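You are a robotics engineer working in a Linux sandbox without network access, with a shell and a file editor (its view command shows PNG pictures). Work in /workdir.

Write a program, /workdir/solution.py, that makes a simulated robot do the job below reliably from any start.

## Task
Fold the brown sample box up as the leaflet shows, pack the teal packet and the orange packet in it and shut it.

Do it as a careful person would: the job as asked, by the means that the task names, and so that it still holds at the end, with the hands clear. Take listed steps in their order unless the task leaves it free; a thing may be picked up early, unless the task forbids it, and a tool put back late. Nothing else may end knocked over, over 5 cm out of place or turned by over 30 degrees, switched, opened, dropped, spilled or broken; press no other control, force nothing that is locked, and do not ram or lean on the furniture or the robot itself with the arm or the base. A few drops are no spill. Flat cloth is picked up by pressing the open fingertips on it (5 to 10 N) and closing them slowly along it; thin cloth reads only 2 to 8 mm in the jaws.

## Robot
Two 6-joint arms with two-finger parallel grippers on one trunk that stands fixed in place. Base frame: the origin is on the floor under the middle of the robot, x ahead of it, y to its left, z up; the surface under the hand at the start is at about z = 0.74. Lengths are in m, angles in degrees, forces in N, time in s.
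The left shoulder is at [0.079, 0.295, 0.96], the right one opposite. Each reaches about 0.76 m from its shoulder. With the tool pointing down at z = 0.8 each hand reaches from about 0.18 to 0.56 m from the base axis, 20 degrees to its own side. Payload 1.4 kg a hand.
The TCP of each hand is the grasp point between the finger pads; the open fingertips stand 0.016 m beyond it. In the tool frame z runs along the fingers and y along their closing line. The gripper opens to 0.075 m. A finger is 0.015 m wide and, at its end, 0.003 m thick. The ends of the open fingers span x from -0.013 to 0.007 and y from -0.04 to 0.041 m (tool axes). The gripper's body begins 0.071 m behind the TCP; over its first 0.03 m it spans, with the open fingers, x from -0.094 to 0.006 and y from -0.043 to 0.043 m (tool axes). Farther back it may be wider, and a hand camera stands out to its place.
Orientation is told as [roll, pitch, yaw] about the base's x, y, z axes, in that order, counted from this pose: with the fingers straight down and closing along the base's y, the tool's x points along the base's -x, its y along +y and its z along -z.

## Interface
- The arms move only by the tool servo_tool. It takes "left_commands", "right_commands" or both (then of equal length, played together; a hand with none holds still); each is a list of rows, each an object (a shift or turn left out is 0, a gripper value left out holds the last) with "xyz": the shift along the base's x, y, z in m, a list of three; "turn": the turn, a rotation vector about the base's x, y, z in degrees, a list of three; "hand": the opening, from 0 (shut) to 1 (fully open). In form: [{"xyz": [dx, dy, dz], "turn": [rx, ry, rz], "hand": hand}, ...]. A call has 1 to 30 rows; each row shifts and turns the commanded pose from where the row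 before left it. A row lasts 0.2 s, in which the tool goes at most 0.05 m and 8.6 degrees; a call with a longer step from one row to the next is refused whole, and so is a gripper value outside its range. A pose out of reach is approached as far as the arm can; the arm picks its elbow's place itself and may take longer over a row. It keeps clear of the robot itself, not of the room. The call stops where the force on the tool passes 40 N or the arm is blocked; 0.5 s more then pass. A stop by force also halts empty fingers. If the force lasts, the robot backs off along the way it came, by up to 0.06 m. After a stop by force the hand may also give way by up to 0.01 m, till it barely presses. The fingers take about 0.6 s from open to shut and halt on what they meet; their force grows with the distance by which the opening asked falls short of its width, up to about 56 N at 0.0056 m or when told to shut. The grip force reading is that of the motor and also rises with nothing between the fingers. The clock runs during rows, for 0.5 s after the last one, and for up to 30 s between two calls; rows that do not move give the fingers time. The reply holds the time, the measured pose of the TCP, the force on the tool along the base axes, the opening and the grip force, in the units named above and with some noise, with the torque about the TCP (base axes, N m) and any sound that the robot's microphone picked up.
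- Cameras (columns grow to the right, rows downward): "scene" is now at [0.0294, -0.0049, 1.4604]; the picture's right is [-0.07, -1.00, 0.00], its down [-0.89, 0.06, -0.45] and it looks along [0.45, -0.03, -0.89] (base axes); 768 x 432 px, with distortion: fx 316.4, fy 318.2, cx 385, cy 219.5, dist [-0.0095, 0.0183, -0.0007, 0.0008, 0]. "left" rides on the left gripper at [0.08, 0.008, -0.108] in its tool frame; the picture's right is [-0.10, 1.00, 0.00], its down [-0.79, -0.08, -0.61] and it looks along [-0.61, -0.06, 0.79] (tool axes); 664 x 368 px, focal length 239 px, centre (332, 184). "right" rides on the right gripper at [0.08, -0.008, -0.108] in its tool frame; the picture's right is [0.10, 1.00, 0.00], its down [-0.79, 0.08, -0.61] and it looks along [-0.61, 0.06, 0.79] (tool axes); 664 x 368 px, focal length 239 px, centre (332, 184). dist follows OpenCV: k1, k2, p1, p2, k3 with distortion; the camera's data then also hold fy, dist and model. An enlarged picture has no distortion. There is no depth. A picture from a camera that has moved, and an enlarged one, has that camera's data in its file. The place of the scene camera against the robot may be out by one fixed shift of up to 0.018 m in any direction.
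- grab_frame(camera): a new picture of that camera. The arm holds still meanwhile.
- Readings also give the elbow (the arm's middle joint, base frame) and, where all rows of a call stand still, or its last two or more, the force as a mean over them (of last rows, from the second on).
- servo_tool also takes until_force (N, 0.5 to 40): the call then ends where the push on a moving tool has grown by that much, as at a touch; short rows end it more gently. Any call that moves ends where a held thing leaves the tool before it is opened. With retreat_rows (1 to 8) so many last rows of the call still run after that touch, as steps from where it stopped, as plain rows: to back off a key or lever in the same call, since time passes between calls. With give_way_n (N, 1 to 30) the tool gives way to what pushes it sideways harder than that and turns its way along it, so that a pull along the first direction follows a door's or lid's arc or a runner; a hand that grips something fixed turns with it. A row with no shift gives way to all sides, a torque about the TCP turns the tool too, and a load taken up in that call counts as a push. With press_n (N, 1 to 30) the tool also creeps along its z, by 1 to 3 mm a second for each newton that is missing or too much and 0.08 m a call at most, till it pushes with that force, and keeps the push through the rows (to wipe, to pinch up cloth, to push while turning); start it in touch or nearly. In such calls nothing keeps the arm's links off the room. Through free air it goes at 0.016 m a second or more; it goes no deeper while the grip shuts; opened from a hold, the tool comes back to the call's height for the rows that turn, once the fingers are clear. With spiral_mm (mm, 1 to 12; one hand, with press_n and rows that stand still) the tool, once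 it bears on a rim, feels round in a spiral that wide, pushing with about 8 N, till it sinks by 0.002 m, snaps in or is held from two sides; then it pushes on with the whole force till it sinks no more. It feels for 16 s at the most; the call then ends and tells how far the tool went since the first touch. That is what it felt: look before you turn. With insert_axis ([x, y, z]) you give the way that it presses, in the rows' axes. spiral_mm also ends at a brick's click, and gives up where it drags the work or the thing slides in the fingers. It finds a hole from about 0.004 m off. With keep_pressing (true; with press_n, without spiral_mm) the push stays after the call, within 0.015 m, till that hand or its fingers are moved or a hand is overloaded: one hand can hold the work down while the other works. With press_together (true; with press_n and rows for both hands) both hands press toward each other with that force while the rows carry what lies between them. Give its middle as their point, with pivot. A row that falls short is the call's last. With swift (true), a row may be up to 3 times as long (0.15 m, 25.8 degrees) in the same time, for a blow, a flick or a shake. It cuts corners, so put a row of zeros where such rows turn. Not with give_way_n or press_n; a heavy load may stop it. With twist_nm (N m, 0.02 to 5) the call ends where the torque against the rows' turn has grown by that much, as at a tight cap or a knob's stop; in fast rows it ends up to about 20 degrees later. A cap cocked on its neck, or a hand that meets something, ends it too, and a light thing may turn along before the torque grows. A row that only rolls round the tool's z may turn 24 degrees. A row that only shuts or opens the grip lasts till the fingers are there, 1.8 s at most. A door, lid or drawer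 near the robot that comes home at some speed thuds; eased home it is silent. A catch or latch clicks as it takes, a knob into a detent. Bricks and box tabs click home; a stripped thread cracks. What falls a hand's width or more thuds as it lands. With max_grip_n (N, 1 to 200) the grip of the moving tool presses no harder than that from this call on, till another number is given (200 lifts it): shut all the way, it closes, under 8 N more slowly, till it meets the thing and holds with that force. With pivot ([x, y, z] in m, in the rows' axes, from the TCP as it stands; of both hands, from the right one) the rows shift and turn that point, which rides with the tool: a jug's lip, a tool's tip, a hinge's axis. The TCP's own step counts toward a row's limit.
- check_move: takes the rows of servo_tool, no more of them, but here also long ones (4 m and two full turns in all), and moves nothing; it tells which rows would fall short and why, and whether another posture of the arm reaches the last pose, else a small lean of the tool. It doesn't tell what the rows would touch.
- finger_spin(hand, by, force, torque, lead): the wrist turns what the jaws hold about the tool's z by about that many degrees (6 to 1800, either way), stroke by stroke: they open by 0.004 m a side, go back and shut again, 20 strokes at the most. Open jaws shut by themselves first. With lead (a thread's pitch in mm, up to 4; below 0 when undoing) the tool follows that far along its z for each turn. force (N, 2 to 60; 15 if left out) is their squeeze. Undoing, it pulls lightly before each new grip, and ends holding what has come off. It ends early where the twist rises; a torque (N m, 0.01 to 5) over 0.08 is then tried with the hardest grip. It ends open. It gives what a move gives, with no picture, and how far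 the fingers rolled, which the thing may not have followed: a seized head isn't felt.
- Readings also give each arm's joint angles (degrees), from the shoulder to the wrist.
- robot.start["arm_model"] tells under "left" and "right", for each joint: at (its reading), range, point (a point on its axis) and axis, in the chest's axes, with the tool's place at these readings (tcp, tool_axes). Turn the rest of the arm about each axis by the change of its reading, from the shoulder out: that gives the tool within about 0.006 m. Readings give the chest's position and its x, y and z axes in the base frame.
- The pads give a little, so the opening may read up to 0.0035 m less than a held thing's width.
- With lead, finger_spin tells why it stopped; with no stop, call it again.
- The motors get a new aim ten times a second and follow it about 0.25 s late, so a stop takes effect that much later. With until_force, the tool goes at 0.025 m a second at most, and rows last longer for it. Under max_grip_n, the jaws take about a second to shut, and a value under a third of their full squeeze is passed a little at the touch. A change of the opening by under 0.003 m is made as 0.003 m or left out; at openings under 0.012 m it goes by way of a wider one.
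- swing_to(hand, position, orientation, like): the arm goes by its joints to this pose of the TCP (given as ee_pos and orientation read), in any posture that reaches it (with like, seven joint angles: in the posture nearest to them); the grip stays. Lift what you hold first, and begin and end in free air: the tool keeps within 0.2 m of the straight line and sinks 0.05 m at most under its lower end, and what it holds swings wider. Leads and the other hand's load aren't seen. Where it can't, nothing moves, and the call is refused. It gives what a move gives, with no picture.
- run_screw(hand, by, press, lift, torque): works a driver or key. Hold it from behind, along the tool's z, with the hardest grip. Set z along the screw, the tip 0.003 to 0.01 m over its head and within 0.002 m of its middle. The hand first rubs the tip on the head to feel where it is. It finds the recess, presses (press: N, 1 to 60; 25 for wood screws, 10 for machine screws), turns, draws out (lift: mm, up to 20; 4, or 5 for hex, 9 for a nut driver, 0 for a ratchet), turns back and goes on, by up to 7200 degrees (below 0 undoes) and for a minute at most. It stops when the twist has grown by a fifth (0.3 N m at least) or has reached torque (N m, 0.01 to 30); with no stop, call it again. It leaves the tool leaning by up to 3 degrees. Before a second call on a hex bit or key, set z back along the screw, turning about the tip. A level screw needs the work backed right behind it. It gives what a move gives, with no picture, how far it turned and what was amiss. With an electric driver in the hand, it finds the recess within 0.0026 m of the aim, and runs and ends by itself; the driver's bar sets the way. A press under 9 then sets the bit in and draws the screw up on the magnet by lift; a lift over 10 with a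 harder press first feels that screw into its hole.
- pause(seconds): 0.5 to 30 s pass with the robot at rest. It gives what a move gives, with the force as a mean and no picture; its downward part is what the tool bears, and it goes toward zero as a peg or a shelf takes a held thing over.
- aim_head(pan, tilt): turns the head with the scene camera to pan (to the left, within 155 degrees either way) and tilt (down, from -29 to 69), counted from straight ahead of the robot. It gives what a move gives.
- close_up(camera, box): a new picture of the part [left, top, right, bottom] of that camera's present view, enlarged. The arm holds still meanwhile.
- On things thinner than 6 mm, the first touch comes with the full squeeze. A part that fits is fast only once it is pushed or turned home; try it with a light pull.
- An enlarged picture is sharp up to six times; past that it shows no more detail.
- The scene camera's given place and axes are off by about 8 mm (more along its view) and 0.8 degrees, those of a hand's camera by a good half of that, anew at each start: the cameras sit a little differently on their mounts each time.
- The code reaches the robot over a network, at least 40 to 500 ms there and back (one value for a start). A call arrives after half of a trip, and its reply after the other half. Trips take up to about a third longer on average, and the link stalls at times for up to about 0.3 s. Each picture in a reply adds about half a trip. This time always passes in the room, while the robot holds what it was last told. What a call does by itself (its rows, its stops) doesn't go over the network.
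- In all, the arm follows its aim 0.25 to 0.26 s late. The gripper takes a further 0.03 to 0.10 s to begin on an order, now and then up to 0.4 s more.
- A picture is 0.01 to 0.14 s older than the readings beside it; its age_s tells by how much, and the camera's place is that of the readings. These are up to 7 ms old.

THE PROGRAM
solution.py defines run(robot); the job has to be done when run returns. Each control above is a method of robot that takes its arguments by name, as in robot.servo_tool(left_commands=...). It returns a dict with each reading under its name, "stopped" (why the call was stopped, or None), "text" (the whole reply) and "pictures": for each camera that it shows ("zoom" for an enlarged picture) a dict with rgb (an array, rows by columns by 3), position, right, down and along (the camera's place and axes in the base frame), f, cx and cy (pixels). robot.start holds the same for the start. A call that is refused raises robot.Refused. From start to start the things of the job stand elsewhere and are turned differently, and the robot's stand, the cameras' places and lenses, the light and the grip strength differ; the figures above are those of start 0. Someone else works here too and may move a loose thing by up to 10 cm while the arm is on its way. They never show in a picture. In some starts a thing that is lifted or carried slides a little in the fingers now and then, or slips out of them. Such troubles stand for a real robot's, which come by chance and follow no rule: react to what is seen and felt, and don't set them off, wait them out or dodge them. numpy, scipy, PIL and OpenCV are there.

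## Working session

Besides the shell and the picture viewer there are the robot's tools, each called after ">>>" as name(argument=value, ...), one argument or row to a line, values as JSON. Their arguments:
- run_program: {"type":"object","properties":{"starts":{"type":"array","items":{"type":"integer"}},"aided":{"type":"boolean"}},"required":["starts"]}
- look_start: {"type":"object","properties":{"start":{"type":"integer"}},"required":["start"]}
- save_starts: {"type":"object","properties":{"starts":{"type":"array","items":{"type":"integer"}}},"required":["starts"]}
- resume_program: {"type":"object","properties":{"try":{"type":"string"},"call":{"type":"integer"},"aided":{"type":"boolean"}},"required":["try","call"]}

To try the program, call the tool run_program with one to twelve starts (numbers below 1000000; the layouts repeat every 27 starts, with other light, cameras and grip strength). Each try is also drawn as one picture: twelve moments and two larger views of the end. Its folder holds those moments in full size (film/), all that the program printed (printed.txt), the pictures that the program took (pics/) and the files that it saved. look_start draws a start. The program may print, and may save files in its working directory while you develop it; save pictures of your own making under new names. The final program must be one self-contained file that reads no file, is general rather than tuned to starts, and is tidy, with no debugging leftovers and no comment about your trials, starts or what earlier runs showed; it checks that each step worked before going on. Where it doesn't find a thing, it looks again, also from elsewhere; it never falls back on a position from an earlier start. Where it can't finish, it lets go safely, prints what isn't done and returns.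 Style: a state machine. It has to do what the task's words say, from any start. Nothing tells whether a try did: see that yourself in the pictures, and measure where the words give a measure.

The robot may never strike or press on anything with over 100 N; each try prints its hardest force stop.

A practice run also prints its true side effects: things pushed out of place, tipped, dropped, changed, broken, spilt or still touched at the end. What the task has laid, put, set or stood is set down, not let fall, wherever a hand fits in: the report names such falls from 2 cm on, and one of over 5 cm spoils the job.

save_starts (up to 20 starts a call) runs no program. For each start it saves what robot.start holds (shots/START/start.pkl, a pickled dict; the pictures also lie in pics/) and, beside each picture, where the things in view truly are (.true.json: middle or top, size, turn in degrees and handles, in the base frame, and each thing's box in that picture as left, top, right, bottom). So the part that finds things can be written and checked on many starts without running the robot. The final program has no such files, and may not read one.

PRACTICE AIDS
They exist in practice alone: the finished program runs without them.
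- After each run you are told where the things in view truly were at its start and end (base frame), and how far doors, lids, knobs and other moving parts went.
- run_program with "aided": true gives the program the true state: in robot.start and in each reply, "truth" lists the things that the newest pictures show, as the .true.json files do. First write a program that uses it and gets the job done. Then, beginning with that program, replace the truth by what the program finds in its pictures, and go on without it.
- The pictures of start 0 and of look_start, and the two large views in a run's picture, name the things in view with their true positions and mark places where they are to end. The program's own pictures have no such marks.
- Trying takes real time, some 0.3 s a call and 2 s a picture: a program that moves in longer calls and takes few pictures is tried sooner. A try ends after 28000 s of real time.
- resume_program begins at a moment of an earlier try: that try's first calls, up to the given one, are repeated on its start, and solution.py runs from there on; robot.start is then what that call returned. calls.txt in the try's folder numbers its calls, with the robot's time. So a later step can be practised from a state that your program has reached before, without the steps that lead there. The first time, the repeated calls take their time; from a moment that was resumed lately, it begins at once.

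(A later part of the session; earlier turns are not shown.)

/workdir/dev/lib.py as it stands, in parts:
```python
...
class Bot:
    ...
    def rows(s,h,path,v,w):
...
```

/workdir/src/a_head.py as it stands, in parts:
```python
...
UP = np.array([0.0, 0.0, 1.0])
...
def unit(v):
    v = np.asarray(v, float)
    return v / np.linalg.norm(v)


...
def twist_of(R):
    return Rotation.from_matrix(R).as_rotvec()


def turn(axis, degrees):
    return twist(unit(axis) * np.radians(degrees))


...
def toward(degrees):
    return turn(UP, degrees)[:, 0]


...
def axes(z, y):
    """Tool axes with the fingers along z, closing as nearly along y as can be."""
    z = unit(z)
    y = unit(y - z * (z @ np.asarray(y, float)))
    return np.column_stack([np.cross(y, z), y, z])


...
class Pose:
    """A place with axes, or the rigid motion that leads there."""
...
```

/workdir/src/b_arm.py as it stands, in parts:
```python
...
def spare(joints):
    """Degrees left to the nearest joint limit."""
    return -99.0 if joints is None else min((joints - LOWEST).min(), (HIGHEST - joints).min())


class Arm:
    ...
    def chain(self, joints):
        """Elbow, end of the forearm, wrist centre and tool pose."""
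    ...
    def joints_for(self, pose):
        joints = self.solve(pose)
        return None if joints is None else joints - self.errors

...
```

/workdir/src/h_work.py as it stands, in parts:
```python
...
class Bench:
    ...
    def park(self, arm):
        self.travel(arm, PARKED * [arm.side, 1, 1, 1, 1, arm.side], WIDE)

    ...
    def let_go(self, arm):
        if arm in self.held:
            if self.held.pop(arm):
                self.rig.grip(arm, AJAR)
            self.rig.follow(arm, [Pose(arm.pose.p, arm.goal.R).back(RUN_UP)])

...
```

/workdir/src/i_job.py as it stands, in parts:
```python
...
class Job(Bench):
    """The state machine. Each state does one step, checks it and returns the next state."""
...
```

```bash
cd /workdir; cat src/i_job.py dev/harness.py dev/build.py dev/off.py dev/x.py
```

```text
# ---------------------------------------------------------------- the job

STATIONS = list(itertools.product((0.36, 0.39, 0.42), (-0.11, -0.08, -0.05, -0.02), range(-120, -59, 5)))
EARS = ["front ear-", "back ear-", "front ear+", "back ear+"]


class Job(Bench):
    """The state machine. Each state does one step, checks it and returns the next state."""

    def survey(self):
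        for arm in self.rig.arms:
            self.rig.swing(arm, PARKED * [arm.side, 1, 1, 1, 1, arm.side])
        for pan, tilt in ((0, 58), (-20, 52), (20, 52)):
            self.rig.call("aim_head", pan=pan, tilt=tilt)
            self.overview = self.rig.view("scene")
            guesses = blank_guesses(self.overview)
            view = self.close_view(np.vstack([guess.corners() for guess in guesses]))
            fits = [refine(guess, [view], {"shift": (0.02, 0.02, 0), "turn": (0, 0, 5)})[0] for guess in guesses]
            self.carton = max(fits, key=lambda fit: agreement(fit, [view])[0])
            if agreement(self.carton, [view])[0] > 0.2:
                self.take_stock()
                return self.calibrate
        raise Trouble("the blank is not to be seen")

    def take_stock(self):
        """Find the table's edges, the packets and the other things in the overview."""
        self.corner = table_corner(self.overview, self.carton)
        view = self.close_view([[x, y, TABLE] for x in (0.22, 0.75) for y in (-0.15, 0.42)])
        found = {colour: find_packet(view, colour) or find_packet(self.overview, colour) for colour in COLOURS}
        self.packets = {colour: pose for colour, pose in found.items() if pose}
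        known = [self.carton.corners([name]) for name in NAMES] + [p(PACKET_CORNERS) for p in self.packets.values()]
        self.things = other_things(self.overview, self.corner, known)

    def calibrate(self):
        calibration = Calibration(self.rig, self.carton)
        calibration.sight(self.close_view(self.carton.corners()), (8, 6, 4, 3, 2, 1.5))
        for arm in self.rig.arms:
            obstacles = self.obstacles(arm).plus(self.carton.dots() + 0.02 * UP)
            options = [joints for far in (0.25, 0.33) for y in (-40, 30, 90)
                       for joints in self.lookouts(arm, self.carton.at(0, y), obstacles, 0.025, 40, far)]
            chosen = options[:1]
            while len(chosen) < 9:
                chosen.append(max(options, key=lambda q: min(np.linalg.norm((q - c)[3:] * [1, 1, 0.6]) for c in chosen)))
            for joints in sorted(chosen, key=lambda q: q[5]):
                self.travel(arm, joints, WIDE, obstacles)
                calibration.sight(self.rig.view(arm.name), (28, 20, 14, 10, 7, 5, 3, 2, 1.5))
                calibration.solve()
            self.park(arm)
        for view in list(calibration.sightings):
            calibration.sight(view, (8, 6, 4, 3, 2, 1.5))
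        calibration.solve()
        self.note("calibration", calibration)
        self.carton = calibration.carton
        self.overview = self.rig.view("scene")
        self.take_stock()
        return self.first_side

    def edge_plan(self, name, carton):
        """The pinches and the plan for raising a side that overhangs the table's edge, and their rating."""
        inward = carton.moved(Pose([0, 0.03, 0]))
        options, best = pinches(self.right, name, [23], [0, -20, 20, -35, 35], range(-60, 31, 10)), (None, -1.0)
        for first in (12, 22):
            plan = [carton.bent({name: first}), carton.bent({name: 50}), inward.bent({name: 100})]
            score = best_pinch(options, plan, self.surroundings(self.right), carton, 0.9)[1]
            best = max(best, (plan, score), key=lambda pair: pair[1])
        return options, *best

    def first_side(self):
        """Slide the side that faces right over the table's edge, where it can be pinched, and raise it."""
        name = "side+" if self.carton.yaw < 0 else "side-"
        for _ in range(6):
            options, plan, score = self.edge_plan(name, self.carton)
            if score > 0.7:
                break
            x, y, _ = self.carton.pose.p
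            shifts = [np.array([np.clip(x, 0.39, 0.42) - x, self.corner[1] + inside * MM - y, 0])
                      for inside in range(85, 45, -5)]
            shift, score = easiest(shifts, lambda s, _: self.edge_plan(name, self.carton.moved(Pose(s)))[2], 0.9)
            self.note("shift", shift, score)
            if score < 0.3:
                raise Trouble("no way to pinch the first side")
            self.slide(shift - [0, 6 * MM, 0])
            self.stand_by(self.right)
            self.look()
        else:
            raise Trouble("the blank would not slide to the table's edge")
        self.lead(self.right, *self.grasp(options, plan)[1:])
        self.lead(self.right, self.carton.bent({name: 60}))
        return self.second_side

    def side_of(self, arm):
        return "side+" if arm is self.right else "side-"

    def carry(self, goal):
        """Bring the carton by a side wall to that place, with as many grips as it takes."""
        raised = [arm for arm in self.rig.arms if self.carton.angles[self.side_of(arm)] > 30]
        for _ in range(4):
            distance, angle = self.carton.pose.apart(goal.pose)
            if distance < 0.01 and angle < 3:
                return
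            ways = [(pinches(arm, self.side_of(arm), [23], [0, -25, 25], [0, -15, 15, -30, 30, -45, 45]),
                     between(self.carton, Carton(goal.pose, self.carton.angles), share))
                    for share in (1.0, 0.7, 0.4) for arm in sorted(raised, key=lambda arm: arm not in self.held)]
            (options, plan), _ = easiest(ways, lambda way, _: best_pinch(*way, self.surroundings(), self.carton, 0.6)[1], 0.6)
            self.let_go(self.rig.other(options[0].arm))
            self.lead(options[0].arm, *self.grasp(options, plan)[1:], press=2 * MM)
        raise Trouble("the carton could not be brought into place")

    def arrange(self, rate, enough=0.9):
        """See that the carton lies where the next step is rated well enough, moving it no farther than need be."""
        rest = cKDTree(self.surroundings().points)

        def rating(place, floor):
            swept = np.vstack([carton.dots() for carton in between(self.carton, place, size=15)[1:]])
            room = min((place.pose.p[:2] - self.corner - 0.06).min() / 0.015, rest.query(swept[::3])[0].min() / 0.02)
            return min(room, rate(place)) if room > floor else room

        if rate(self.carton) < 0.8 * enough:
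            places = sorted((Carton.lying(*place, self.carton.angles) for place in STATIONS),
                            key=lambda place: np.dot(place.pose.apart(self.carton.pose), [500, 1]))
            place, score = easiest(places, rating, enough)
            self.note("arrange", place and (place.pose.p[:2], round(place.yaw)), round(score, 2))
            if score < 0.2:
                raise Trouble("there is no place for the carton that suits the next step")
            self.carry(place)

    def prepare(self, options, plan_for):
        """Arrange the carton so that one of the pinches can lead it through its plan, and give that plan."""
        self.arrange(lambda carton: best_pinch(options, plan_for(carton), self.surroundings(), carton, 0.9)[1])
        return plan_for(self.carton)

    def team_up(self, options, spots, plan_for):
        """Have one hand hold the carton down at one of the spots and the other take a pinch; gives the plan."""
        arm, helper = options[0].arm, self.rig.other(options[0].arm)

        def team(carton):
            pinch, score = best_pinch(options, plan_for(carton), self.surroundings(), carton, 0.9)
            if score < 0.4:
                return score, pinch, None
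            obstacles = self.surroundings().beside(arm, pinch.sweep(carton, plan_for(carton)), AJAR)
            pose, room = best_pin(helper, carton, spots, obstacles)
            return min(score, room), pinch, pose

        self.arrange(lambda carton: team(carton)[0])
        self.let_go(arm)
        score, pinch, pose = team(self.carton)
        self.note("pinch", pinch and pinch.choice, round(score, 2))
        if pose is None or score < 0:
            raise Trouble(f"there is no room for both hands at the {options[0].name}")
        self.pin(helper, pose)
        return self.take(pinch, plan_for(self.carton))

    def overbend(self, arm, bent, dwell, rest, press):
        """Hold the pinched panel well past its place, so that it springs back to about there."""
        name = self.held[arm].name
        self.lead(arm, bent, press=press)
        for _ in range(math.ceil(dwell / 30)):
            self.rig.wait(dwell / math.ceil(dwell / 30))
        self.note("overbent")
        self.lead(arm, bent.bent({name: rest}), press=press)
        self.let_go(arm)
        self.look(**{name: 10})

    def second_side(self):
        """Tip the blank by the side that is held, so that the other hand can pinch the other side."""
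        name = "side-"
        self.carry(Carton.lying(0.38, -0.05, -80))
        flat = self.carton.bent({"side+": 48})
        self.lead(self.right, *self.grasp(pinches(self.right, "side+", [23], [0], range(-45, 46, 15)),
                                          [self.carton, flat.pitched(262, 18)])[1:], press=0)
        self.stand_by(self.left)
        self.look(**{"side+": 8})
        flat = self.carton.laid()
        plan = [self.carton.bent({name: 15}), flat.bent({name: 50}), flat.bent({name: 100})]
        plan = self.take(self.choose(pinches(self.left, name, [23], [0, -20, 20], range(-30, 61, 10)), plan), plan)
        self.let_go(self.right)
        self.park(self.right)
        self.lead(self.left, *plan[1:])
        self.lead(self.left, self.carton.bent({name: 60}))
        return self.crease_sides

    def crease_sides(self):
        for arm, angle, dwell in ((self.left, 147, 20), (self.right, 141, 60)):
            name = self.side_of(arm)
            options = pinches(arm, name, [23, 28], [0], arm.side * np.arange(-30, 61, 10))
            plan = self.prepare(options, lambda carton: [carton, carton.bent({name: angle})])
            self.let_go(self.rig.other(arm))
            self.overbend(arm, self.grasp(options, plan)[-1], dwell, 86, LEAN_ON)
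        return self.ears

    def ears(self):
        """Turn in the next ear that is not yet in, while the other hand holds the blank down."""
        left = [name for name in EARS if self.carton.angles[name] < 80]
        if not left:
            return self.front
        name = left[0]
        arm = self.right if name.endswith("+") else self.left
        down = 1 if name in ("front ear+", "back ear-") else -1
        options = pinches(arm, name, [45, 39], [0, -5 * down], down * np.array([90, 75, 105]))
        spots = [(85, 175), (45, 140)] if "front" in name else [(45, -140), (55, -85), (0, -140)]
        plan = self.team_up(options, [(arm.side * x, y) for x, y in spots], lambda carton: [
            carton.bent({self.side_of(arm): 89, name: angle}) for angle in (carton.angles[name], 150)])
        self.overbend(arm, plan[-1], 15, 88, 0)
        self.let_go(self.rig.other(arm))
        return self.ears

    def front(self):
        return None

    def note(self, *what):
        pass


def run(robot):
    state = Job(robot).survey
    while state:
        state = state()


# ======================= dev harness
import pickle, sys, types, base64, zlib, traceback, io, time
np.set_printoptions(precision=3, suppress=True, linewidth=220)
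TN={'side+':'right side','side-':'left side','front ear+':'right front ear','front ear-':'left front ear','back ear+':'right back ear','back ear-':'left back ear','front':'front wall','top':'wall top','inner':'inner wall','back':'back wall','lid':'lid','flap':'lid flap','wing+':'right lid wing','wing-':'left lid wing'}
SHORT={n:''.join(w[0] for w in n.rstrip('+-').split())+(n[-1] if n[-1] in '+-' else '') for n in HINGES};SHORT['flap']='fl'
_m=types.ModuleType('sol');sys.modules['sol']=_m
for _k,_v in list(globals().items()):
    if isinstance(_v,type) and _v.__module__==Pose.__module__ and _k!='Pose': _v.__module__='sol';setattr(_m,_k,_v)
Pose.__module__='sol';_m.Pose=Pose
def _getstate(v): return {k:x for k,x in v.__dict__.items() if k not in('tint','card','layers')}
def _setstate(v,d):
    v.__dict__.update(d)
    pic={'rgb':v.rgb,'right':v.R[:,0],'down':v.R[:,1],'along':v.R[:,2],'position':v.position,'f':v.f[0],'fy':v.f[1],'cx':v.middle[0]+.5,'cy':v.middle[1]+.5}
    w=View(pic,v.grey);v.tint,v.card,v.layers=w.tint,w.card,w.layers
View.__getstate__=_getstate;View.__setstate__=_setstate
class Spy:
    def __init__(s,robot,n=0,truth=None):
        s.robot,s.n,s.truth,s.start,s.Refused=robot,n,truth or {},robot.start,robot.Refused;s.fresh=set();s.last=robot.start;s.see(robot.start)
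    def see(s,r):
        if 'truth' in r: s.fresh=set()
        for o in r.get('truth',[]): k=o['name'].replace('brown sample box ','');s.truth[k]=o;s.fresh.add(k)
    def __getattr__(s,name):
        def f(**a):
            r=getattr(s.robot,name)(**a);s.n+=1;s.see(r)
            if 'left_ee_pos' in r: s.last=r
            extra=[l for l in r['text'].split('\n') if any(w in l.lower() for w in('sound','click','thud','reach','short','stop','heard'))]
            if r['stopped'] or extra: print('   !!',s.n,name,r['stopped'],extra)
            return r
        return f
def true_carton(spy,guess):
    T=spy.truth
    if 'brown sample box' not in T: return guess
    ang={n:T[t]['now'] if t in T else guess.angles[n] for n,t in TN.items()}
    b=T['brown sample box'];A=[np.zeros(3)];B=[np.array(b['centre'])];a=[];bb=[]
    for n in('side+','side-','front','back'):
        if TN[n] in spy.fresh:
            o=T[TN[n]];A.append(PANELS[n].pivot);B.append(np.array(o['pivot']));a.append(PANELS[n].axis*.08);bb.append(np.array(o['axis'])*.08)
    if len(A)<3: return Carton.lying(*b['centre'][:2],b['yaw'],ang)
    A,B=np.array(A),np.array(B)
    R=Rotation.align_vectors(np.vstack([B-B.mean(0),bb]),np.vstack([A-A.mean(0),a]))[0].as_matrix()
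    p=B.mean(0)-R@A.mean(0)
    if b['tilt']<.7 and p[2]<.7425: return Carton.lying(*p[:2],heading(R[:,0]),ang)
    return Carton(Pose(p,R),ang)
def tell(c): return f"({c.pose.p[0]:.3f},{c.pose.p[1]:.3f},{c.pose.p[2]:.3f}) yaw {c.yaw:.1f} tilt {np.degrees(np.arccos(min(1,c.pose.R[2,2]))):.1f} "+' '.join(f'{SHORT[n]}={a:.0f}' for n,a in c.angles.items() if abs(a)>.7)
def _note(job,*what):
    spy=job.rig.robot
    if what[0]=='calibration':
        c=what[1];v=c.state*c.DOUBT
        print('  cal',len(c.sightings),'L',v[:6].round(1),(v[6:9]*1e3).round(1),'R',v[12:18].round(1),(v[18:21]*1e3).round(1),'head',(v[24:27]*1e3).round(1),'miss',np.linalg.norm(c.misfit(c.state)[33:].reshape(-1,6),axis=1).round(1))
        what=('cal blank',tell(c.carton))
    print(f" [{spy.n} t={spy.last['time_s']:.0f}]",*what,'| T '+tell(true_carton(spy,job.carton)) if spy.truth and job.carton and what[0] not in('pinch','pin','arrange') else '')
Job.note=_note
def hands(job):
    for a in job.rig.arms:
        print('    ',a.name[0],'err',((a.pose.p-a.goal.p)*1e3).round(1),np.degrees(twist_of(a.pose.R@a.goal.R.T)).round(1),'w',a.width,'F',job.rig.robot.last[a.name+'_contact_force'])
_measure=Job.measure
def measure(job,views,*a,**k):
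    spy=job.rig.robot;t=true_carton(spy,job.carton)
    pickle.dump((views,job.carton,a,k,t,set(spy.fresh)),open(f'obs_{spy.n:04d}.pkl','wb'))
    if USE_TRUTH:
        print(f' [{spy.n}] look: expected',tell(job.carton),'\n        truth   ',tell(t));return t
    c=_measure(job,views,*a,**k)
    print(f' [{spy.n}] look: seen ',tell(c),'\n        truth',tell(t) if spy.truth else '');return c
Job.measure=measure
if FAST:
    def look(job,*a,**k):
        t=true_carton(job.rig.robot,job.carton);d=t.pose.apart(job.carton.pose)
        print(f' [{job.rig.robot.n}] look d={d[0]*1e3:.0f}mm',tell(t));job.carton=t
    Job.look=look
_cal=Calibration.__init__
def cal_init(s,rig,carton):
    if USE_TRUTH:
        T=rig.robot.truth['brown sample box'];carton=TRUE0[0];s.DOUBT=np.r_[s.DOUBT[:30],.0005,.0005,.2]
    _cal(s,rig,carton)
Calibration.__init__=cal_init
TRUE0=[None]
def save(job,label):
    spy=job.rig.robot;job.rig.robot=None;ov=job.overview
    if ov is not None:
        job.overview=types.SimpleNamespace(**{k:getattr(ov,k) for k in('camera','position','R','f','middle','size')})
    pickle.dump((job,label,spy.n,spy.truth),open(f'ck_{spy.n:04d}_{label}.pkl','wb'));job.rig.robot=spy;job.overview=ov
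    print(f"=== {spy.n} t={spy.last['time_s']:.0f} {label}")
def load(robot):
    job,label,n,truth=pickle.loads(zlib.decompress(base64.b64decode(RESUME)));job.rig.robot=Spy(robot,n,truth)
    ov=View.__new__(View);ov.__dict__.update(job.overview.__dict__);job.overview=ov
    fresh=Job(robot)
    for k,v in fresh.__dict__.items(): job.__dict__.setdefault(k,v)
    return job,label
def run(robot):
    if RESUME: job,label=load(robot);state=getattr(job,GOTO or label)
    else:
        job=Job(Spy(robot));state=job.survey
        if USE_TRUTH: TRUE0[0]=true_carton(job.rig.robot,Carton.lying(0,0,0))
    try:
        while state:
            state=state()
            save(job,state.__name__ if state else 'end')
            if state and state.__name__==STOP: break
    except Exception:
        traceback.print_exc(file=sys.stdout);hands(job)
#!/usr/bin/env python3
"""build.py [final] [truth] [ck=FILE] [goto=STATE] [stop=STATE] [x=EXTRA.py]"""
import sys,glob,base64,zlib
a=dict((x.split('=')+[True])[:2] for x in sys.argv[1:])
s=''.join(open(f).read() for f in sorted(glob.glob('/workdir/src/*.py')))
if 'final' not in a:
    r=base64.b64encode(zlib.compress(open(glob.glob(a['ck'])[0],'rb').read())).decode() if 'ck' in a else None
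    s+=f"\nUSE_TRUTH={'truth' in a}\nFAST={'fast' in a}\nRESUME={r!r}\nGOTO={a.get('goto')!r}\nSTOP={a.get('stop')!r}\n"+open('/workdir/dev/harness.py').read()
    if 'x' in a: s+='\n'+open(a['x']).read()
compile(s,'solution.py','exec');open('/workdir/solution.py','w').write(s)
"""offline: whole program + harness, with checkpoints"""
import glob,pickle,sys,json,time
for f in sorted(glob.glob('/workdir/src/*.py')): exec(compile(open(f).read(),f,'exec'))
USE_TRUTH=True;FAST=False;RESUME=GOTO=STOP=None
exec(compile(open('/workdir/dev/harness.py').read(),'harness','exec'))
st0=pickle.load(open('/workdir/shots/0/start.pkl','rb'));L,Rt=Arm('left',st0),Arm('right',st0)
def ck(f): return pickle.load(open(glob.glob('/workdir/runs/'+f+'*')[0],'rb'))[0]
def obs(f): return pickle.load(open(glob.glob('/workdir/runs/'+f+'*')[0],'rb'))
def draw(carton,view,col=(0,255,0),im=None,k=1):
    if im is None: im=cv2.resize(view.rgb[...,::-1].copy(),None,fx=k,fy=k)
    o=Outline(carton,view)
    for p,n,t,a,b,fr in zip(o.pixels,o.normal,o.tangent,o.inner,o.outer,o.free):
        for d in {a,b}:
            q=(p+n*d+.5)*k-.5
            cv2.line(im,tuple(np.int32((q-t*1.5)*16)),tuple(np.int32((q+t*1.5)*16)),col if fr else (255,255,0),1,cv2.LINE_AA,4)
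    return im
def mont(ims,cols,f='/workdir/pics/m.png',size=None):
    size=size or ims[0].shape[1::-1]
    ims=[cv2.resize(i,size,interpolation=cv2.INTER_AREA) for i in ims];ims+=[np.zeros_like(ims[0])]*(-len(ims)%cols)
    cv2.imwrite(f,np.vstack([np.hstack(ims[k:k+cols]) for k in range(0,len(ims),cols)]))
def posed(arm,pose,w=PINCHED):
    a=Arm(arm.name,st0);a.joints=a.wanted=a.joints_for(pose);a.pose=pose;a.width=a.opening=w;return a
def bodies(arm,pose,w=PINCHED): return np.vstack(arm.bodies(arm.joints_for(pose),w))
def fmt(r): return '   --    ' if r[0] is None else f'{r[1]:5.2f} '+str(r[0].choice).replace(' ','')
def cyl(x,y,r=.028,h=.055): return np.array([[x+r*np.cos(a),y+r*np.sin(a),TABLE+z] for a in np.arange(0,6.28,.5) for z in(.01,.03,h)])
def lift(self,arm,name,end,r,theta,pre,top,along=0,down=3):
    c=self.carton;rig=self.rig
    pivot,axis=c.hinge(name);out=np.cross(UP,axis);pivot=pivot+axis*along*MM;W=.05
    opts=[]
    for flip in(1,-1):
        R=axes(turn(axis,-theta)@-UP,flip*out)
        opts.append((R,-flip*R[:,1]*W/2))
    def at(o,rr,a,dz=0): return tips_at(pivot+turn(axis,a)@out*rr*MM+o[1]+dz*MM*UP,o[0])
    o=max(opts,key=lambda o:spare(arm.joints_for(at(o,r,0))))
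    z0=-1.5+3*np.sin(np.radians(theta))
    self.travel(arm,at(o,r+10,0,25),W);rig.settle(arm)
    rig.follow(arm,[at(o,r+10,0,z0-down)],.2);hands(self)
    rig.follow(arm,[at(o,r-pre,0,z0-down)],.15);hands(self);self.note('preloaded')
    rig.follow(arm,[at(o,r-pre,a) for a in np.linspace(0,20,5)],.15);hands(self);self.note('20')
    rig.follow(arm,[at(o,r-pre,a) for a in np.linspace(20,top,8)],.2);hands(self);self.note('top')
    rig.follow(arm,[arm.goal+out*.02+.04*UP],.5);self.look()
def exp(self):
    self.look()
    P,s=best_pin(self.right,self.carton,[(60,0)],self.surroundings().plus(self.carton.dots()+[0,.05,.15]));print(s)
    P=tips_at(self.carton.at(70,20,1.5),turn([1,0,0],25)@axes(-UP,[0,1,0]))
    self.pin(self.right,P);self.look()
    lift(self,self.left,'side-',None,47,15,12,60)
    lift(self,self.left,'front',None,100,15,12,45)
Job.exp=exp
```

View /workdir/start0/pics/000_scene.png

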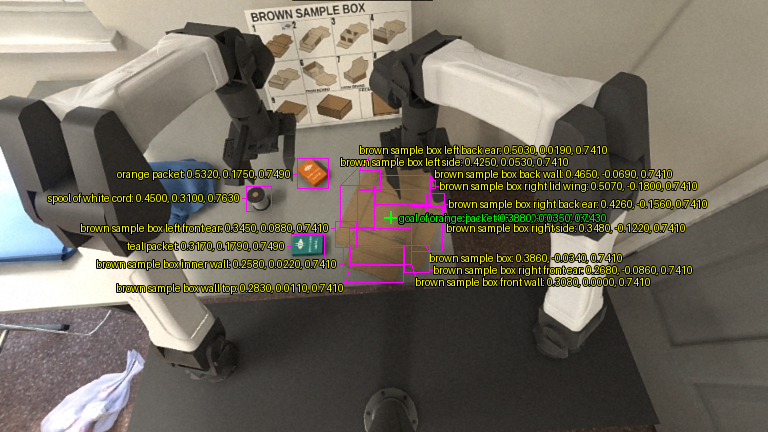

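```bash
cd /workdir; ls pics; ls runs/002_start0 runs/002_start0/pics; cat shots/0/pics/*scene*.true.json | head -150
```

```text
m.png
m2.png
runs/002_start0:
calls.txt
film
film.png
pics
printed.txt
solution.py

runs/002_start0/pics:
000_left.json
000_left.png
000_right.json
000_right.png
000_scene.json
000_scene.png
003_scene.json
003_scene.png
004_zoom.json
004_zoom.png
{"time_s": 0.0, "things": [{"name": "brown sample box", "centre": [0.386, -0.034, 0.741], "size": [0.143, 0.123, 0.003], "yaw": -114.0, "tilt": 0, "foot_top_z": [0.74, 0.743], "box": [357, 189, 425, 245]}, {"name": "teal packet", "centre": [0.317, 0.179, 0.749], "size": [0.048, 0.075, 0.018], "yaw": -1.0, "tilt": 0, "foot_top_z": [0.74, 0.758], "box": [291, 234, 324, 257]}, {"name": "brown sample box inside", "top": [0.388, -0.035, 0.743], "size": [0.116, 0.086], "yaw": -114.0}, {"name": "orange packet", "centre": [0.532, 0.175, 0.749], "size": [0.048, 0.075, 0.018], "yaw": -48.0, "tilt": 0, "foot_top_z": [0.74, 0.758], "box": [297, 158, 328, 188]}, {"name": "brown sample box right side", "centre": [0.348, -0.122, 0.741], "moves": "turns", "axis": [-0.91, 0.4, 0.0], "pivot": [0.358, -0.1, 0.741], "now": -0.0, "shut_open": [90.0, 0.0], "box": [411, 206, 442, 251]}, {"name": "brown sample box right front ear", "centre": [0.268, -0.086, 0.741], "handles": [[0.249, -0.073, 0.741]], "moves": "turns", "axis": [0.4, 0.91, 0.0], "pivot": [0.294, -0.099, 0.741], "now": -0.0, "shut_open": [90.0, 0.0], "box": [404, 245, 429, 272]}, {"name": "spool of white cord", "centre": [0.45, 0.31, 0.763], "size": [0.046, 0.046, 0.046], "yaw": 180.0, "tilt": 0, "foot_top_z": [0.74, 0.786], "box": [246, 186, 271, 211]}, {"name": "brown sample box front wall", "centre": [0.308, 0.0, 0.741], "moves": "turns", "axis": [0.4, 0.91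, 0.0], "pivot": [0.33, -0.009, 0.741], "now": -0.0, "shut_open": [90.0, 0.0], "box": [349, 228, 411, 264]}, {"name": "brown sample box wall top", "centre": [0.283, 0.011, 0.741], "moves": "turns", "axis": [0.4, 0.91, 0.0], "pivot": [0.286, 0.01, 0.741], "now": -0.0, "shut_open": [90.0, 0.0], "box": [350, 245, 403, 265]}, {"name": "brown sample box right back ear", "centre": [0.426, -0.156, 0.741], "handles": [[0.446, -0.16, 0.741]], "moves": "turns", "axis": [-0.4, -0.91, 0.0], "pivot": [0.401, -0.146, 0.741], "now": 0.0, "shut_open": [90.0, 0.0], "box": [426, 193, 444, 211]}, {"name": "brown sample box inner wall", "centre": [0.258, 0.022, 0.741], "handles": [[0.244, 0.029, 0.741]], "moves": "turns", "axis": [0.4, 0.91, 0.0], "pivot": [0.28, 0.013, 0.741], "now": 0.0, "shut_open": [90.0, 0.0], "box": [343, 247, 403, 282]}, {"name": "brown sample box left front ear", "centre": [0.345, 0.088, 0.741], "handles": [[0.32, 0.089, 0.741]], "moves": "turns", "axis": [0.4, 0.91, 0.0], "pivot": [0.372, 0.077, 0.741], "now": -0.0, "shut_open": [90.0, 0.0], "box": [335, 221, 356, 247]}, {"name": "brown sample box back wall", "centre": [0.465, -0.069, 0.741], "moves": "turns", "axis": [-0.4, -0.91, 0.0], "pivot": [0.443, -0.059, 0.741], "now": -0.0, "shut_open": [90.0, 0.0], "box": [375, 175, 430, 204]}, {"name": "brown sample box left side", "centre": [0.425, 0.053, 0.741], "moves": "turns", "axis": [0.91, -0.4, 0.0], "pivot": [0.415, 0.031, 0.741], "now": -0.0, "shut_open": [90.0, 0.0], "box": [340, 185, 374, 227]}, {"name": "brown sample box left back ear", "centre": [0.503, 0.019, 0.741], "handles": [[0.518, 0.002, 0.741]], "moves": "turns", "axis": [-0.4, -0.91, 0.0], "pivot": [0.479, 0.03, 0.741], "now": 0.0, "shut_open": [90.0, 0.0], "box": [359, 170, 380, 190]}, {"name": "brown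 sample box right lid wing", "centre": [0.507, -0.18, 0.741], "handles": [[0.511, -0.198, 0.741]], "moves": "turns", "axis": [-0.91, 0.4, 0.0], "pivot": [0.512, -0.163, 0.741], "now": 0.0, "shut_open": [90.0, 0.0], "box": [429, 180, 435, 188]}]}
```

View /workdir/runs/002_start0/pics/004_zoom.png

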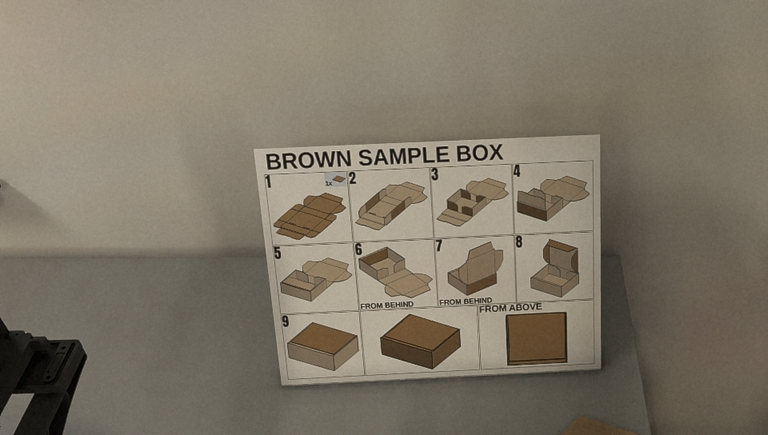

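View /workdir/runs/032_start0/film.png

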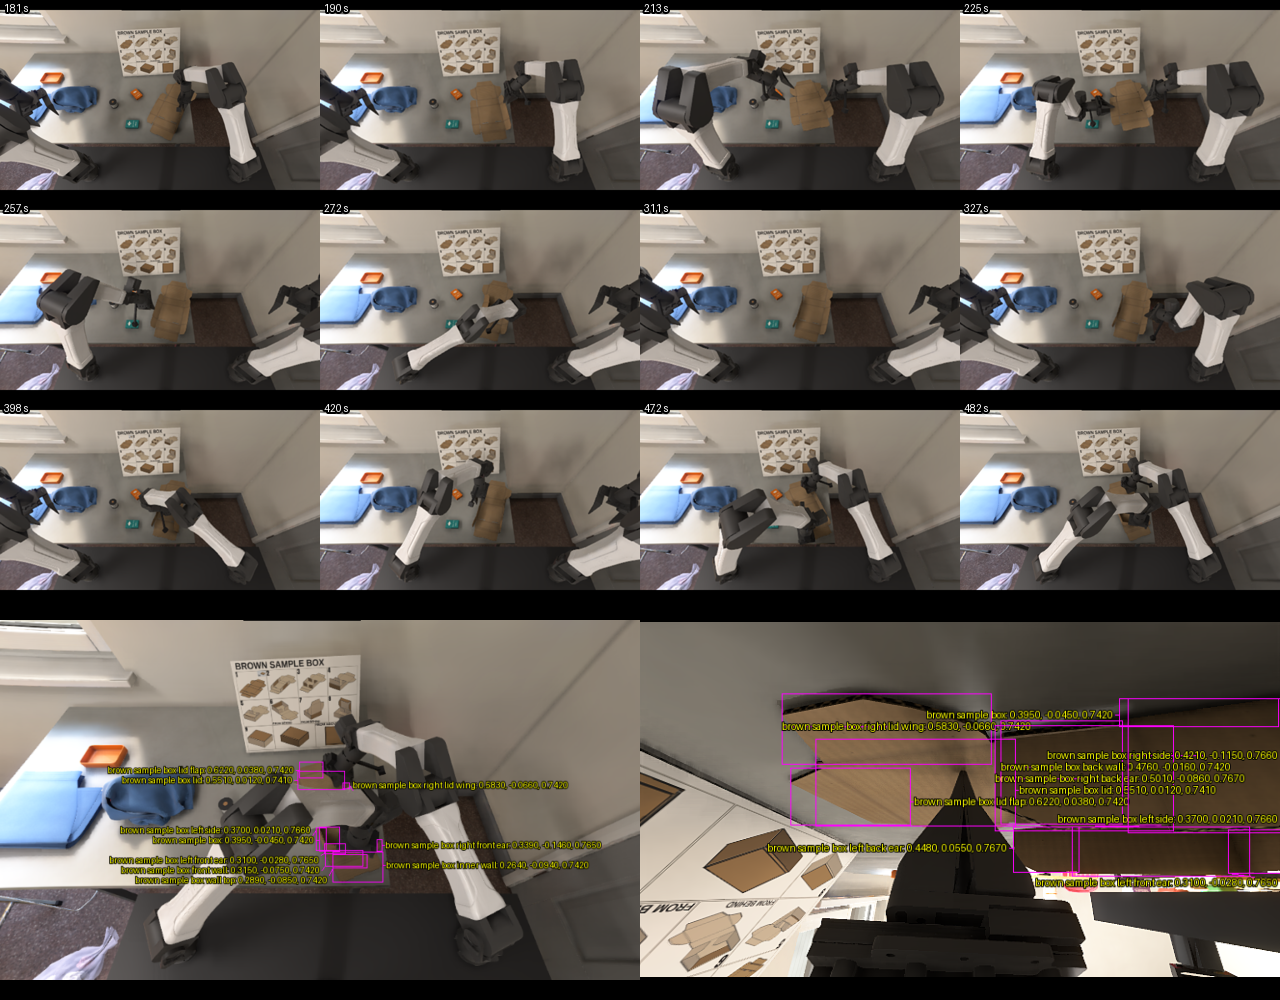

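```bash
cd /workdir; cat runs/037_start0/printed.txt | cut -c1-260 | tail -25; cat dev/gapfit.py; ls runs/036_start0; tail -40 runs/036_start0/solution.py
```

```text
     l err [ 4.2  2.2 -3.2] [ 0.6 -0.8  0.3] w 0.05 F [7.8, -2.6, -3.3]
     r err [-0.2  0.8 14.7] [ 0.6  0.  -0.1] w 0.0 F [0.0, -1.4, 9.0]
 [62 t=149] top | T (0.386,-0.033,0.741) yaw -113.5 tilt 0.0 s-=1
 [63] look d=1mm (0.386,-0.033,0.741) yaw -113.5 tilt 0.0 s-=1
   !! 64 servo_tool None ["left hand out of reach, approached as far as the arm can: row 16 (row 16: the arm would meet the robot's body; short by 0.009 m and 5.0 degrees)"]
Traceback (most recent call last):
  File "solution.py", line 1601, in run
    state=state()
  File "solution.py", line 1629, in exp
    lift(self,self.left,'front',None,100,15,12,45)
    ~~~~^^^^^^^^^^^^^^^^^^^^^^^^^^^^^^^^^^^^^^^^^^
  File "solution.py", line 1617, in lift
    self.travel(arm,at(o,r+10,0,25),W);rig.settle(arm)
    ~~~~~~~~~~~^^^^^^^^^^^^^^^^^^^^^^^
  File "solution.py", line 1155, in travel
    self.rig.drive({arm: path}, openings={arm: opening})
    ~~~~~~~~~~~~~~^^^^^^^^^^^^^^^^^^^^^^^^^^^^^^^^^^^^^^
  File "solution.py", line 904, in drive
    self.play(rows)
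    ~~~~~~~~~^^^^^^
  File "solution.py", line 884, in play
    raise Trouble(f"a move was cut short ({reply['stopped'] or 'out of reach'})")
sol.Trouble: a move was cut short (out of reach)
     l err [0. 0. 0.] [0. 0. 0.] w 0.05 F [2.6, -3.9, -2.1]
     r err [-0.2  1.1 14.7] [ 0.7  0.1 -0.1] w 0.0 F [0.2, -2.6, 9.1]
exec(open('/workdir/dev/off.py').read())
import re
S=[]
for f in('029','033','036'):
  for d in pickle.load(open(f'runs/{f}_start0/gaps.pkl','rb')):
    qr,wr,ql,wl,t=d[:5]
    m=re.search(r'row (\d+): ([^;]*); short by ([\d.]+) m and ([\d.]+)',t)
    k,why=(int(m[1])-1,m[2]) if m else (len(ql),'ok')
    if k==0 or 'ok'!=why and 'other arm' not in why: continue
    S.append((ql[k-1],qr,0,wl,wr))
    if why!='ok': S.append((ql[k],qr,1,wl,wr))
y=np.array([s[2] for s in S]);print(len(y),y.sum())
def frames(arm,q):
    e,end,c,P=arm.chain(q);az=np.radians(q[0]);left=np.array([-np.sin(az),np.cos(az),0])
    sh=arm.foot+.02*np.array([np.cos(az),np.sin(az),0])
    z5=P.R[:,2];x5=np.cross(left,unit(c-end));
    return [Pose(sh,axes(e-sh,left)),Pose(e,axes(end-e,left)),Pose(end,axes(c-end,left)),Pose(c,axes(z5,np.cross(z5,x5))),P]
FA=[frames(L,s[0]) for s in S];FB=[frames(Rt,s[1]) for s in S]
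def arr(F): return np.array([[f.R for f in fr] for fr in F]),np.array([[f.p for f in fr] for fr in F])
(RA,PA),(RB,PB)=arr(FA),arr(FB)
if __name__=='__main__':
  # spheres: frame, centre, radius
  sp=[(0,0,0,z,.04) for z in(.06,.11,.16,.21,.264)]+[(1,-.055*(1-z/.252),0,z,.04) for z in np.linspace(.02,.252,8)]+[(1,0,yy,0,.04) for yy in(-.02,.02)]+[(1,-.03,0,0,.04)]
  sp+=[(2,0,0,z,.035) for z in(.0,.037,.074)]+[(2,-.037,0,.074,.03),(2,-.077,0,.074,.03)]+[(3,0,0,.04,.03)]
  sp+=[(4,x,yy,z,.015) for x in(-.085,-.044,-.005) for yy in(-.035,.035) for z in(-.055,-.1)]+[(4,-.03,0,-.05,.02),(4,-.01,0,-.02,.01),(4,.08,0,-.12,.01)]
  sp=np.array(sp);fi=sp[:,0].astype(int);X=sp[:,1:].copy();X0=X.copy()
  m=v=0;N=len(y)
  for it in range(600):
    A=np.einsum('nkij,kj->nki',RA[:,fi],X[:,:3])+PA[:,fi];B=np.einsum('nkij,kj->nki',RB[:,fi],X[:,:3])+PB[:,fi]
    D=np.sqrt(np.maximum((A**2).sum(2)[:,:,None]+(B**2).sum(2)[:,None]-2*A@B.transpose(0,2,1),1e-12));G=D-X[:,3][:,None]-X[:,3]
    g=G.min((1,2));T=.008*(1-it/600)+.001
    W=np.exp(-(G-g[:,None,None])/T);W/=W.sum((1,2),keepdims=True)
    dl=np.where(y==1,np.clip((g+.002)/.005,0,1),-np.clip((-g+.002)/.005,0,1));W*=dl[:,None,None]
    U=W/D
    gA=A*U.sum(2)[...,None]-U@B;gB=B*U.sum(1)[...,None]-U.transpose(0,2,1)@A
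    gr=np.zeros_like(X);gr[:,:3]=np.einsum('nkij,nki->kj',RA[:,fi],gA)+np.einsum('nkij,nki->kj',RB[:,fi],gB);gr[:,3]=-W.sum((0,2))-W.sum((0,1))
    gr+=(X-X0)*15
    m=.9*m+.1*gr;v=.99*v+.01*gr**2;X-=.0008*m/(np.sqrt(v)+.3);X[:,3]=np.maximum(X[:,3],0)
    if it%100==0 or it==599: print(it,np.where(y==1,np.maximum(g,0),np.maximum(-g,0)).mean()*1e3,np.percentile(g[y==1]*1e3,[50,90,99,100]),np.percentile(g[y==0]*1e3,[0,1,10]))
  use=(np.abs(W).sum((0,2))+np.abs(W).sum((0,1)))
  for f,x,x0,u in zip(fi,X,X0,use): print(f,(x*1e3).round().astype(int),(x0*1e3).round().astype(int),round(u))
calls.txt
ck_0060_end.pkl
film
film.png
gaps.pkl
pics
printed.txt
solution.py

import re
def exp(self):
    rig=self.rig;rng=np.random.default_rng(3);out=[];spy=rig.robot
    def rnd(arm,p,tilt,n=300):
        for _ in range(n):
            R=axes(turn(toward(rng.uniform(0,360)),rng.uniform(0,tilt))@-UP,toward(rng.uniform(0,360)))
            P=Pose(p,R)
            if spare(arm.joints_for(P))>10: return P
    def cloud(arm,q,w):
        e=arm.chain(q)[0]
        return np.vstack(arm.bodies(q,w)+[p+.04*BALL for p in np.linspace(arm.foot,e,6)])
    for k in range(10):
        P=None
        while P is None: P=rnd(self.right,np.array([rng.uniform(.5,.62),rng.uniform(-.15,.03),rng.uniform(.80,.85)]),50)
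        self.travel(self.right,P,[0,0.075,0.026][k%3])
        T=cKDTree(cloud(self.right,self.right.joints,self.right.width));n=0;t0=time.time()
        while n<35 and time.time()-t0<25:
            Q=rnd(self.left,np.array([rng.uniform(.22,.38),rng.uniform(-.2,-.05),rng.uniform(.76,.92)]),30,30)
            if Q is None: continue
            d=unit(rng.normal([0,1,0],[.7,.3,.15]))
            def g(s):
                q=self.left.joints_for(Q+d*s)
                return -1 if spare(q)<5 else T.query(cloud(self.left,q,self.left.width)[::2],distance_upper_bound=.2)[0].min()
            s=.45
            while s>0 and g(s)<0: s-=.03
            if s<.15 or g(s)<.1: continue
            while s>-.1 and (G:=g(s))>.008: s-=max(min(G,.1)*.8,.004)
            if G<0 or s<=-.1: continue
            Ps=[Q+d*(s+.135-.005*i) for i in range(29)]
            qs=[self.left.joints_for(q) for q in Ps]
            if min(map(spare,qs))<3: continue
            prev=self.left.aim;rows=[]
            for q in qs:
                r=self.left.chain(q)[3]
                rows.append({'xyz':(r.p-prev.p).tolist(),'turn':np.degrees(twist_of(r.R@prev.R.T)).tolist()});prev=r
            t=spy.robot.check_move(left_commands=rows)['text']
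            out.append((self.right.joints,self.right.width,qs,self.left.width,t,self.right.solve(self.right.aim)));n+=1
    pickle.dump(out,open('gaps.pkl','wb'));print(len(out))
Job.exp=exp
```

```bash
cd /workdir; cat > dev/x.py <<'EOF'
import re
def exp(self):
    rig=self.rig;rng=np.random.default_rng(3);out=[];spy=rig.robot
    self.let_go(self.right);self.let_go(self.left)
    self.park(self.right);self.park(self.left)
    for arm in rig.arms:
        n=0
        while n<130:
            R=axes(turn(toward(rng.uniform(0,360)),rng.uniform(0,85))@-UP,toward(rng.uniform(0,360)))
            P=Pose([rng.uniform(.3,.42),rng.uniform(-.3,.3),rng.uniform(.75,1.0)],R)
            d=unit([-1,rng.normal(0,.3),rng.normal(0,.2)])
            qs=[arm.joints_for(P+d*.012*i) for i in range(29)]
            k=next((i for i,q in enumerate(qs) if spare(q)<2),29)
            if k<10: continue
            qs=qs[:k];prev=arm.aim;rows=[]
            for q in qs:
                r=arm.chain(q)[3]
                rows.append({'xyz':(r.p-prev.p).tolist(),'turn':np.degrees(twist_of(r.R@prev.R.T)).tolist()});prev=r
            try: t=spy.robot.check_move(**{arm.name+'_commands':rows})['text']
            except spy.Refused as e: continue
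            out.append((arm.name,qs,arm.width,t));n+=1
    pickle.dump(out,open('body.pkl','wb'));print(len(out))
Job.exp=exp
EOF
python3 dev/build.py truth fast ck='runs/032_start0/ck_0164*' goto=exp x=dev/x.py
```

```text
(no output)
```

>>> resume_program(
  try="032_start0",
  call=164,
  aided=true,
)

```text
start 0: the program ran to its end; ended at 497 s after 262 calls; force stops 0; side effects: none; picture: runs/038_start0/film.png
truly, at the start (base frame, m): brown sample box middle [0.386, -0.034, 0.741], turned -114.0 degrees; teal packet middle [0.317, 0.179, 0.749], turned -1.0 degrees; brown sample box inside top [0.388, -0.035, 0.743], turned -114.0 degrees; orange packet middle [0.532, 0.175, 0.749], turned -48.0 degrees; brown sample box right side middle [0.348, -0.122, 0.741], turned to -0.0 degrees (shut 90.0, open 0.0); brown sample box right front ear middle [0.268, -0.086, 0.741], turned to -0.0 degrees (shut 90.0, open 0.0); spool of white cord middle [0.45, 0.31, 0.763], turned 180.0 degrees; brown sample box front wall middle [0.308, 0.0, 0.741], turned to -0.0 degrees (shut 90.0, open 0.0); brown sample box wall top middle [0.283, 0.011, 0.741], turned to -0.0 degrees (shut 90.0, open 0.0); brown sample box right back ear middle [0.426, -0.156, 0.741], turned to 0.0 degrees (shut 90.0, open 0.0); brown sample box inner wall middle [0.258, 0.022, 0.741], turned to 0.0 degrees (shut 90.0, open 0.0); brown sample box left front ear middle [0.345, 0.088, 0.741], turned to -0.0 degrees (shut 90.0, open 0.0); brown sample box back wall middle [0.465, -0.069, 0.741], turned to -0.0 degrees (shut 90.0, open 0.0); brown sample box left side middle [0.425, 0.053, 0.741], turned to -0.0 degrees (shut 90.0, open 0.0); brown sample box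 left back ear middle [0.503, 0.019, 0.741], turned to 0.0 degrees (shut 90.0, open 0.0); brown sample box right lid wing middle [0.507, -0.18, 0.741], turned to 0.0 degrees (shut 90.0, open 0.0)
truly, at the end (base frame, m): brown sample box middle [0.394, -0.05, 0.742], turned -104.0 degrees; teal packet middle [0.317, 0.179, 0.749], turned -1.0 degrees; brown sample box inside top [0.396, -0.051, 0.743], turned -104.0 degrees; orange packet middle [0.532, 0.175, 0.749], turned -48.0 degrees; blue shorts middle [0.494, 0.58, 0.773], its own corners (two of the hem, then the upper outer ends) [[0.449, 0.591, 0.741], [0.457, 0.462, 0.741], [0.562, 0.462, 0.746], [0.587, 0.611, 0.742]], the middle of its top edge [0.514, 0.505, 0.741], 18% lying open; spool of white cord middle [0.45, 0.31, 0.763], turned 180.0 degrees; brown sample box right side middle [0.376, -0.122, 0.766], turned to 83.8 degrees (shut 90.0, open 0.0); brown sample box right front ear middle [0.291, -0.102, 0.765], turned to -1.3 degrees (shut 90.0, open 0.0)
truly, parts that move: brown sample box right side turns from 90 (shut) to 0 (open) degrees: -0 at the start, -0 to 83.8 on the way, 83.8 at the end; brown sample box right front ear turns from 90 (shut) to 0 (open) degrees: -0 at the start, -1.3 to -0 on the way, -1.3 at the end; brown sample box front wall turns from 90 (shut) to 0 (open) degrees: -0 at the start, -0 to 0.8 on the way, 0.8 at the end; brown sample box wall top turns from 90 (shut) to 0 (open) degrees: -0 at the start, -0 to 0.1 on the way, 0.1 at the end; brown sample box right back ear turns from 90 (shut) to 0 (open) degrees: 0 at the start, -1.3 to 0 on the way, -1.3 at the end; brown sample box inner wall turns from 90 (shut) to 0 (open) degrees: 0 at the start, 0 to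 0 on the way, 0 at the end; brown sample box left front ear turns from 90 (shut) to 0 (open) degrees: -0 at the start, -10.5 to -0 on the way, -10.5 at the end; brown sample box back wall turns from 90 (shut) to 0 (open) degrees: -0 at the start, -0.1 to -0 on the way, -0.1 at the end
260
=== 166 t=413 end
```

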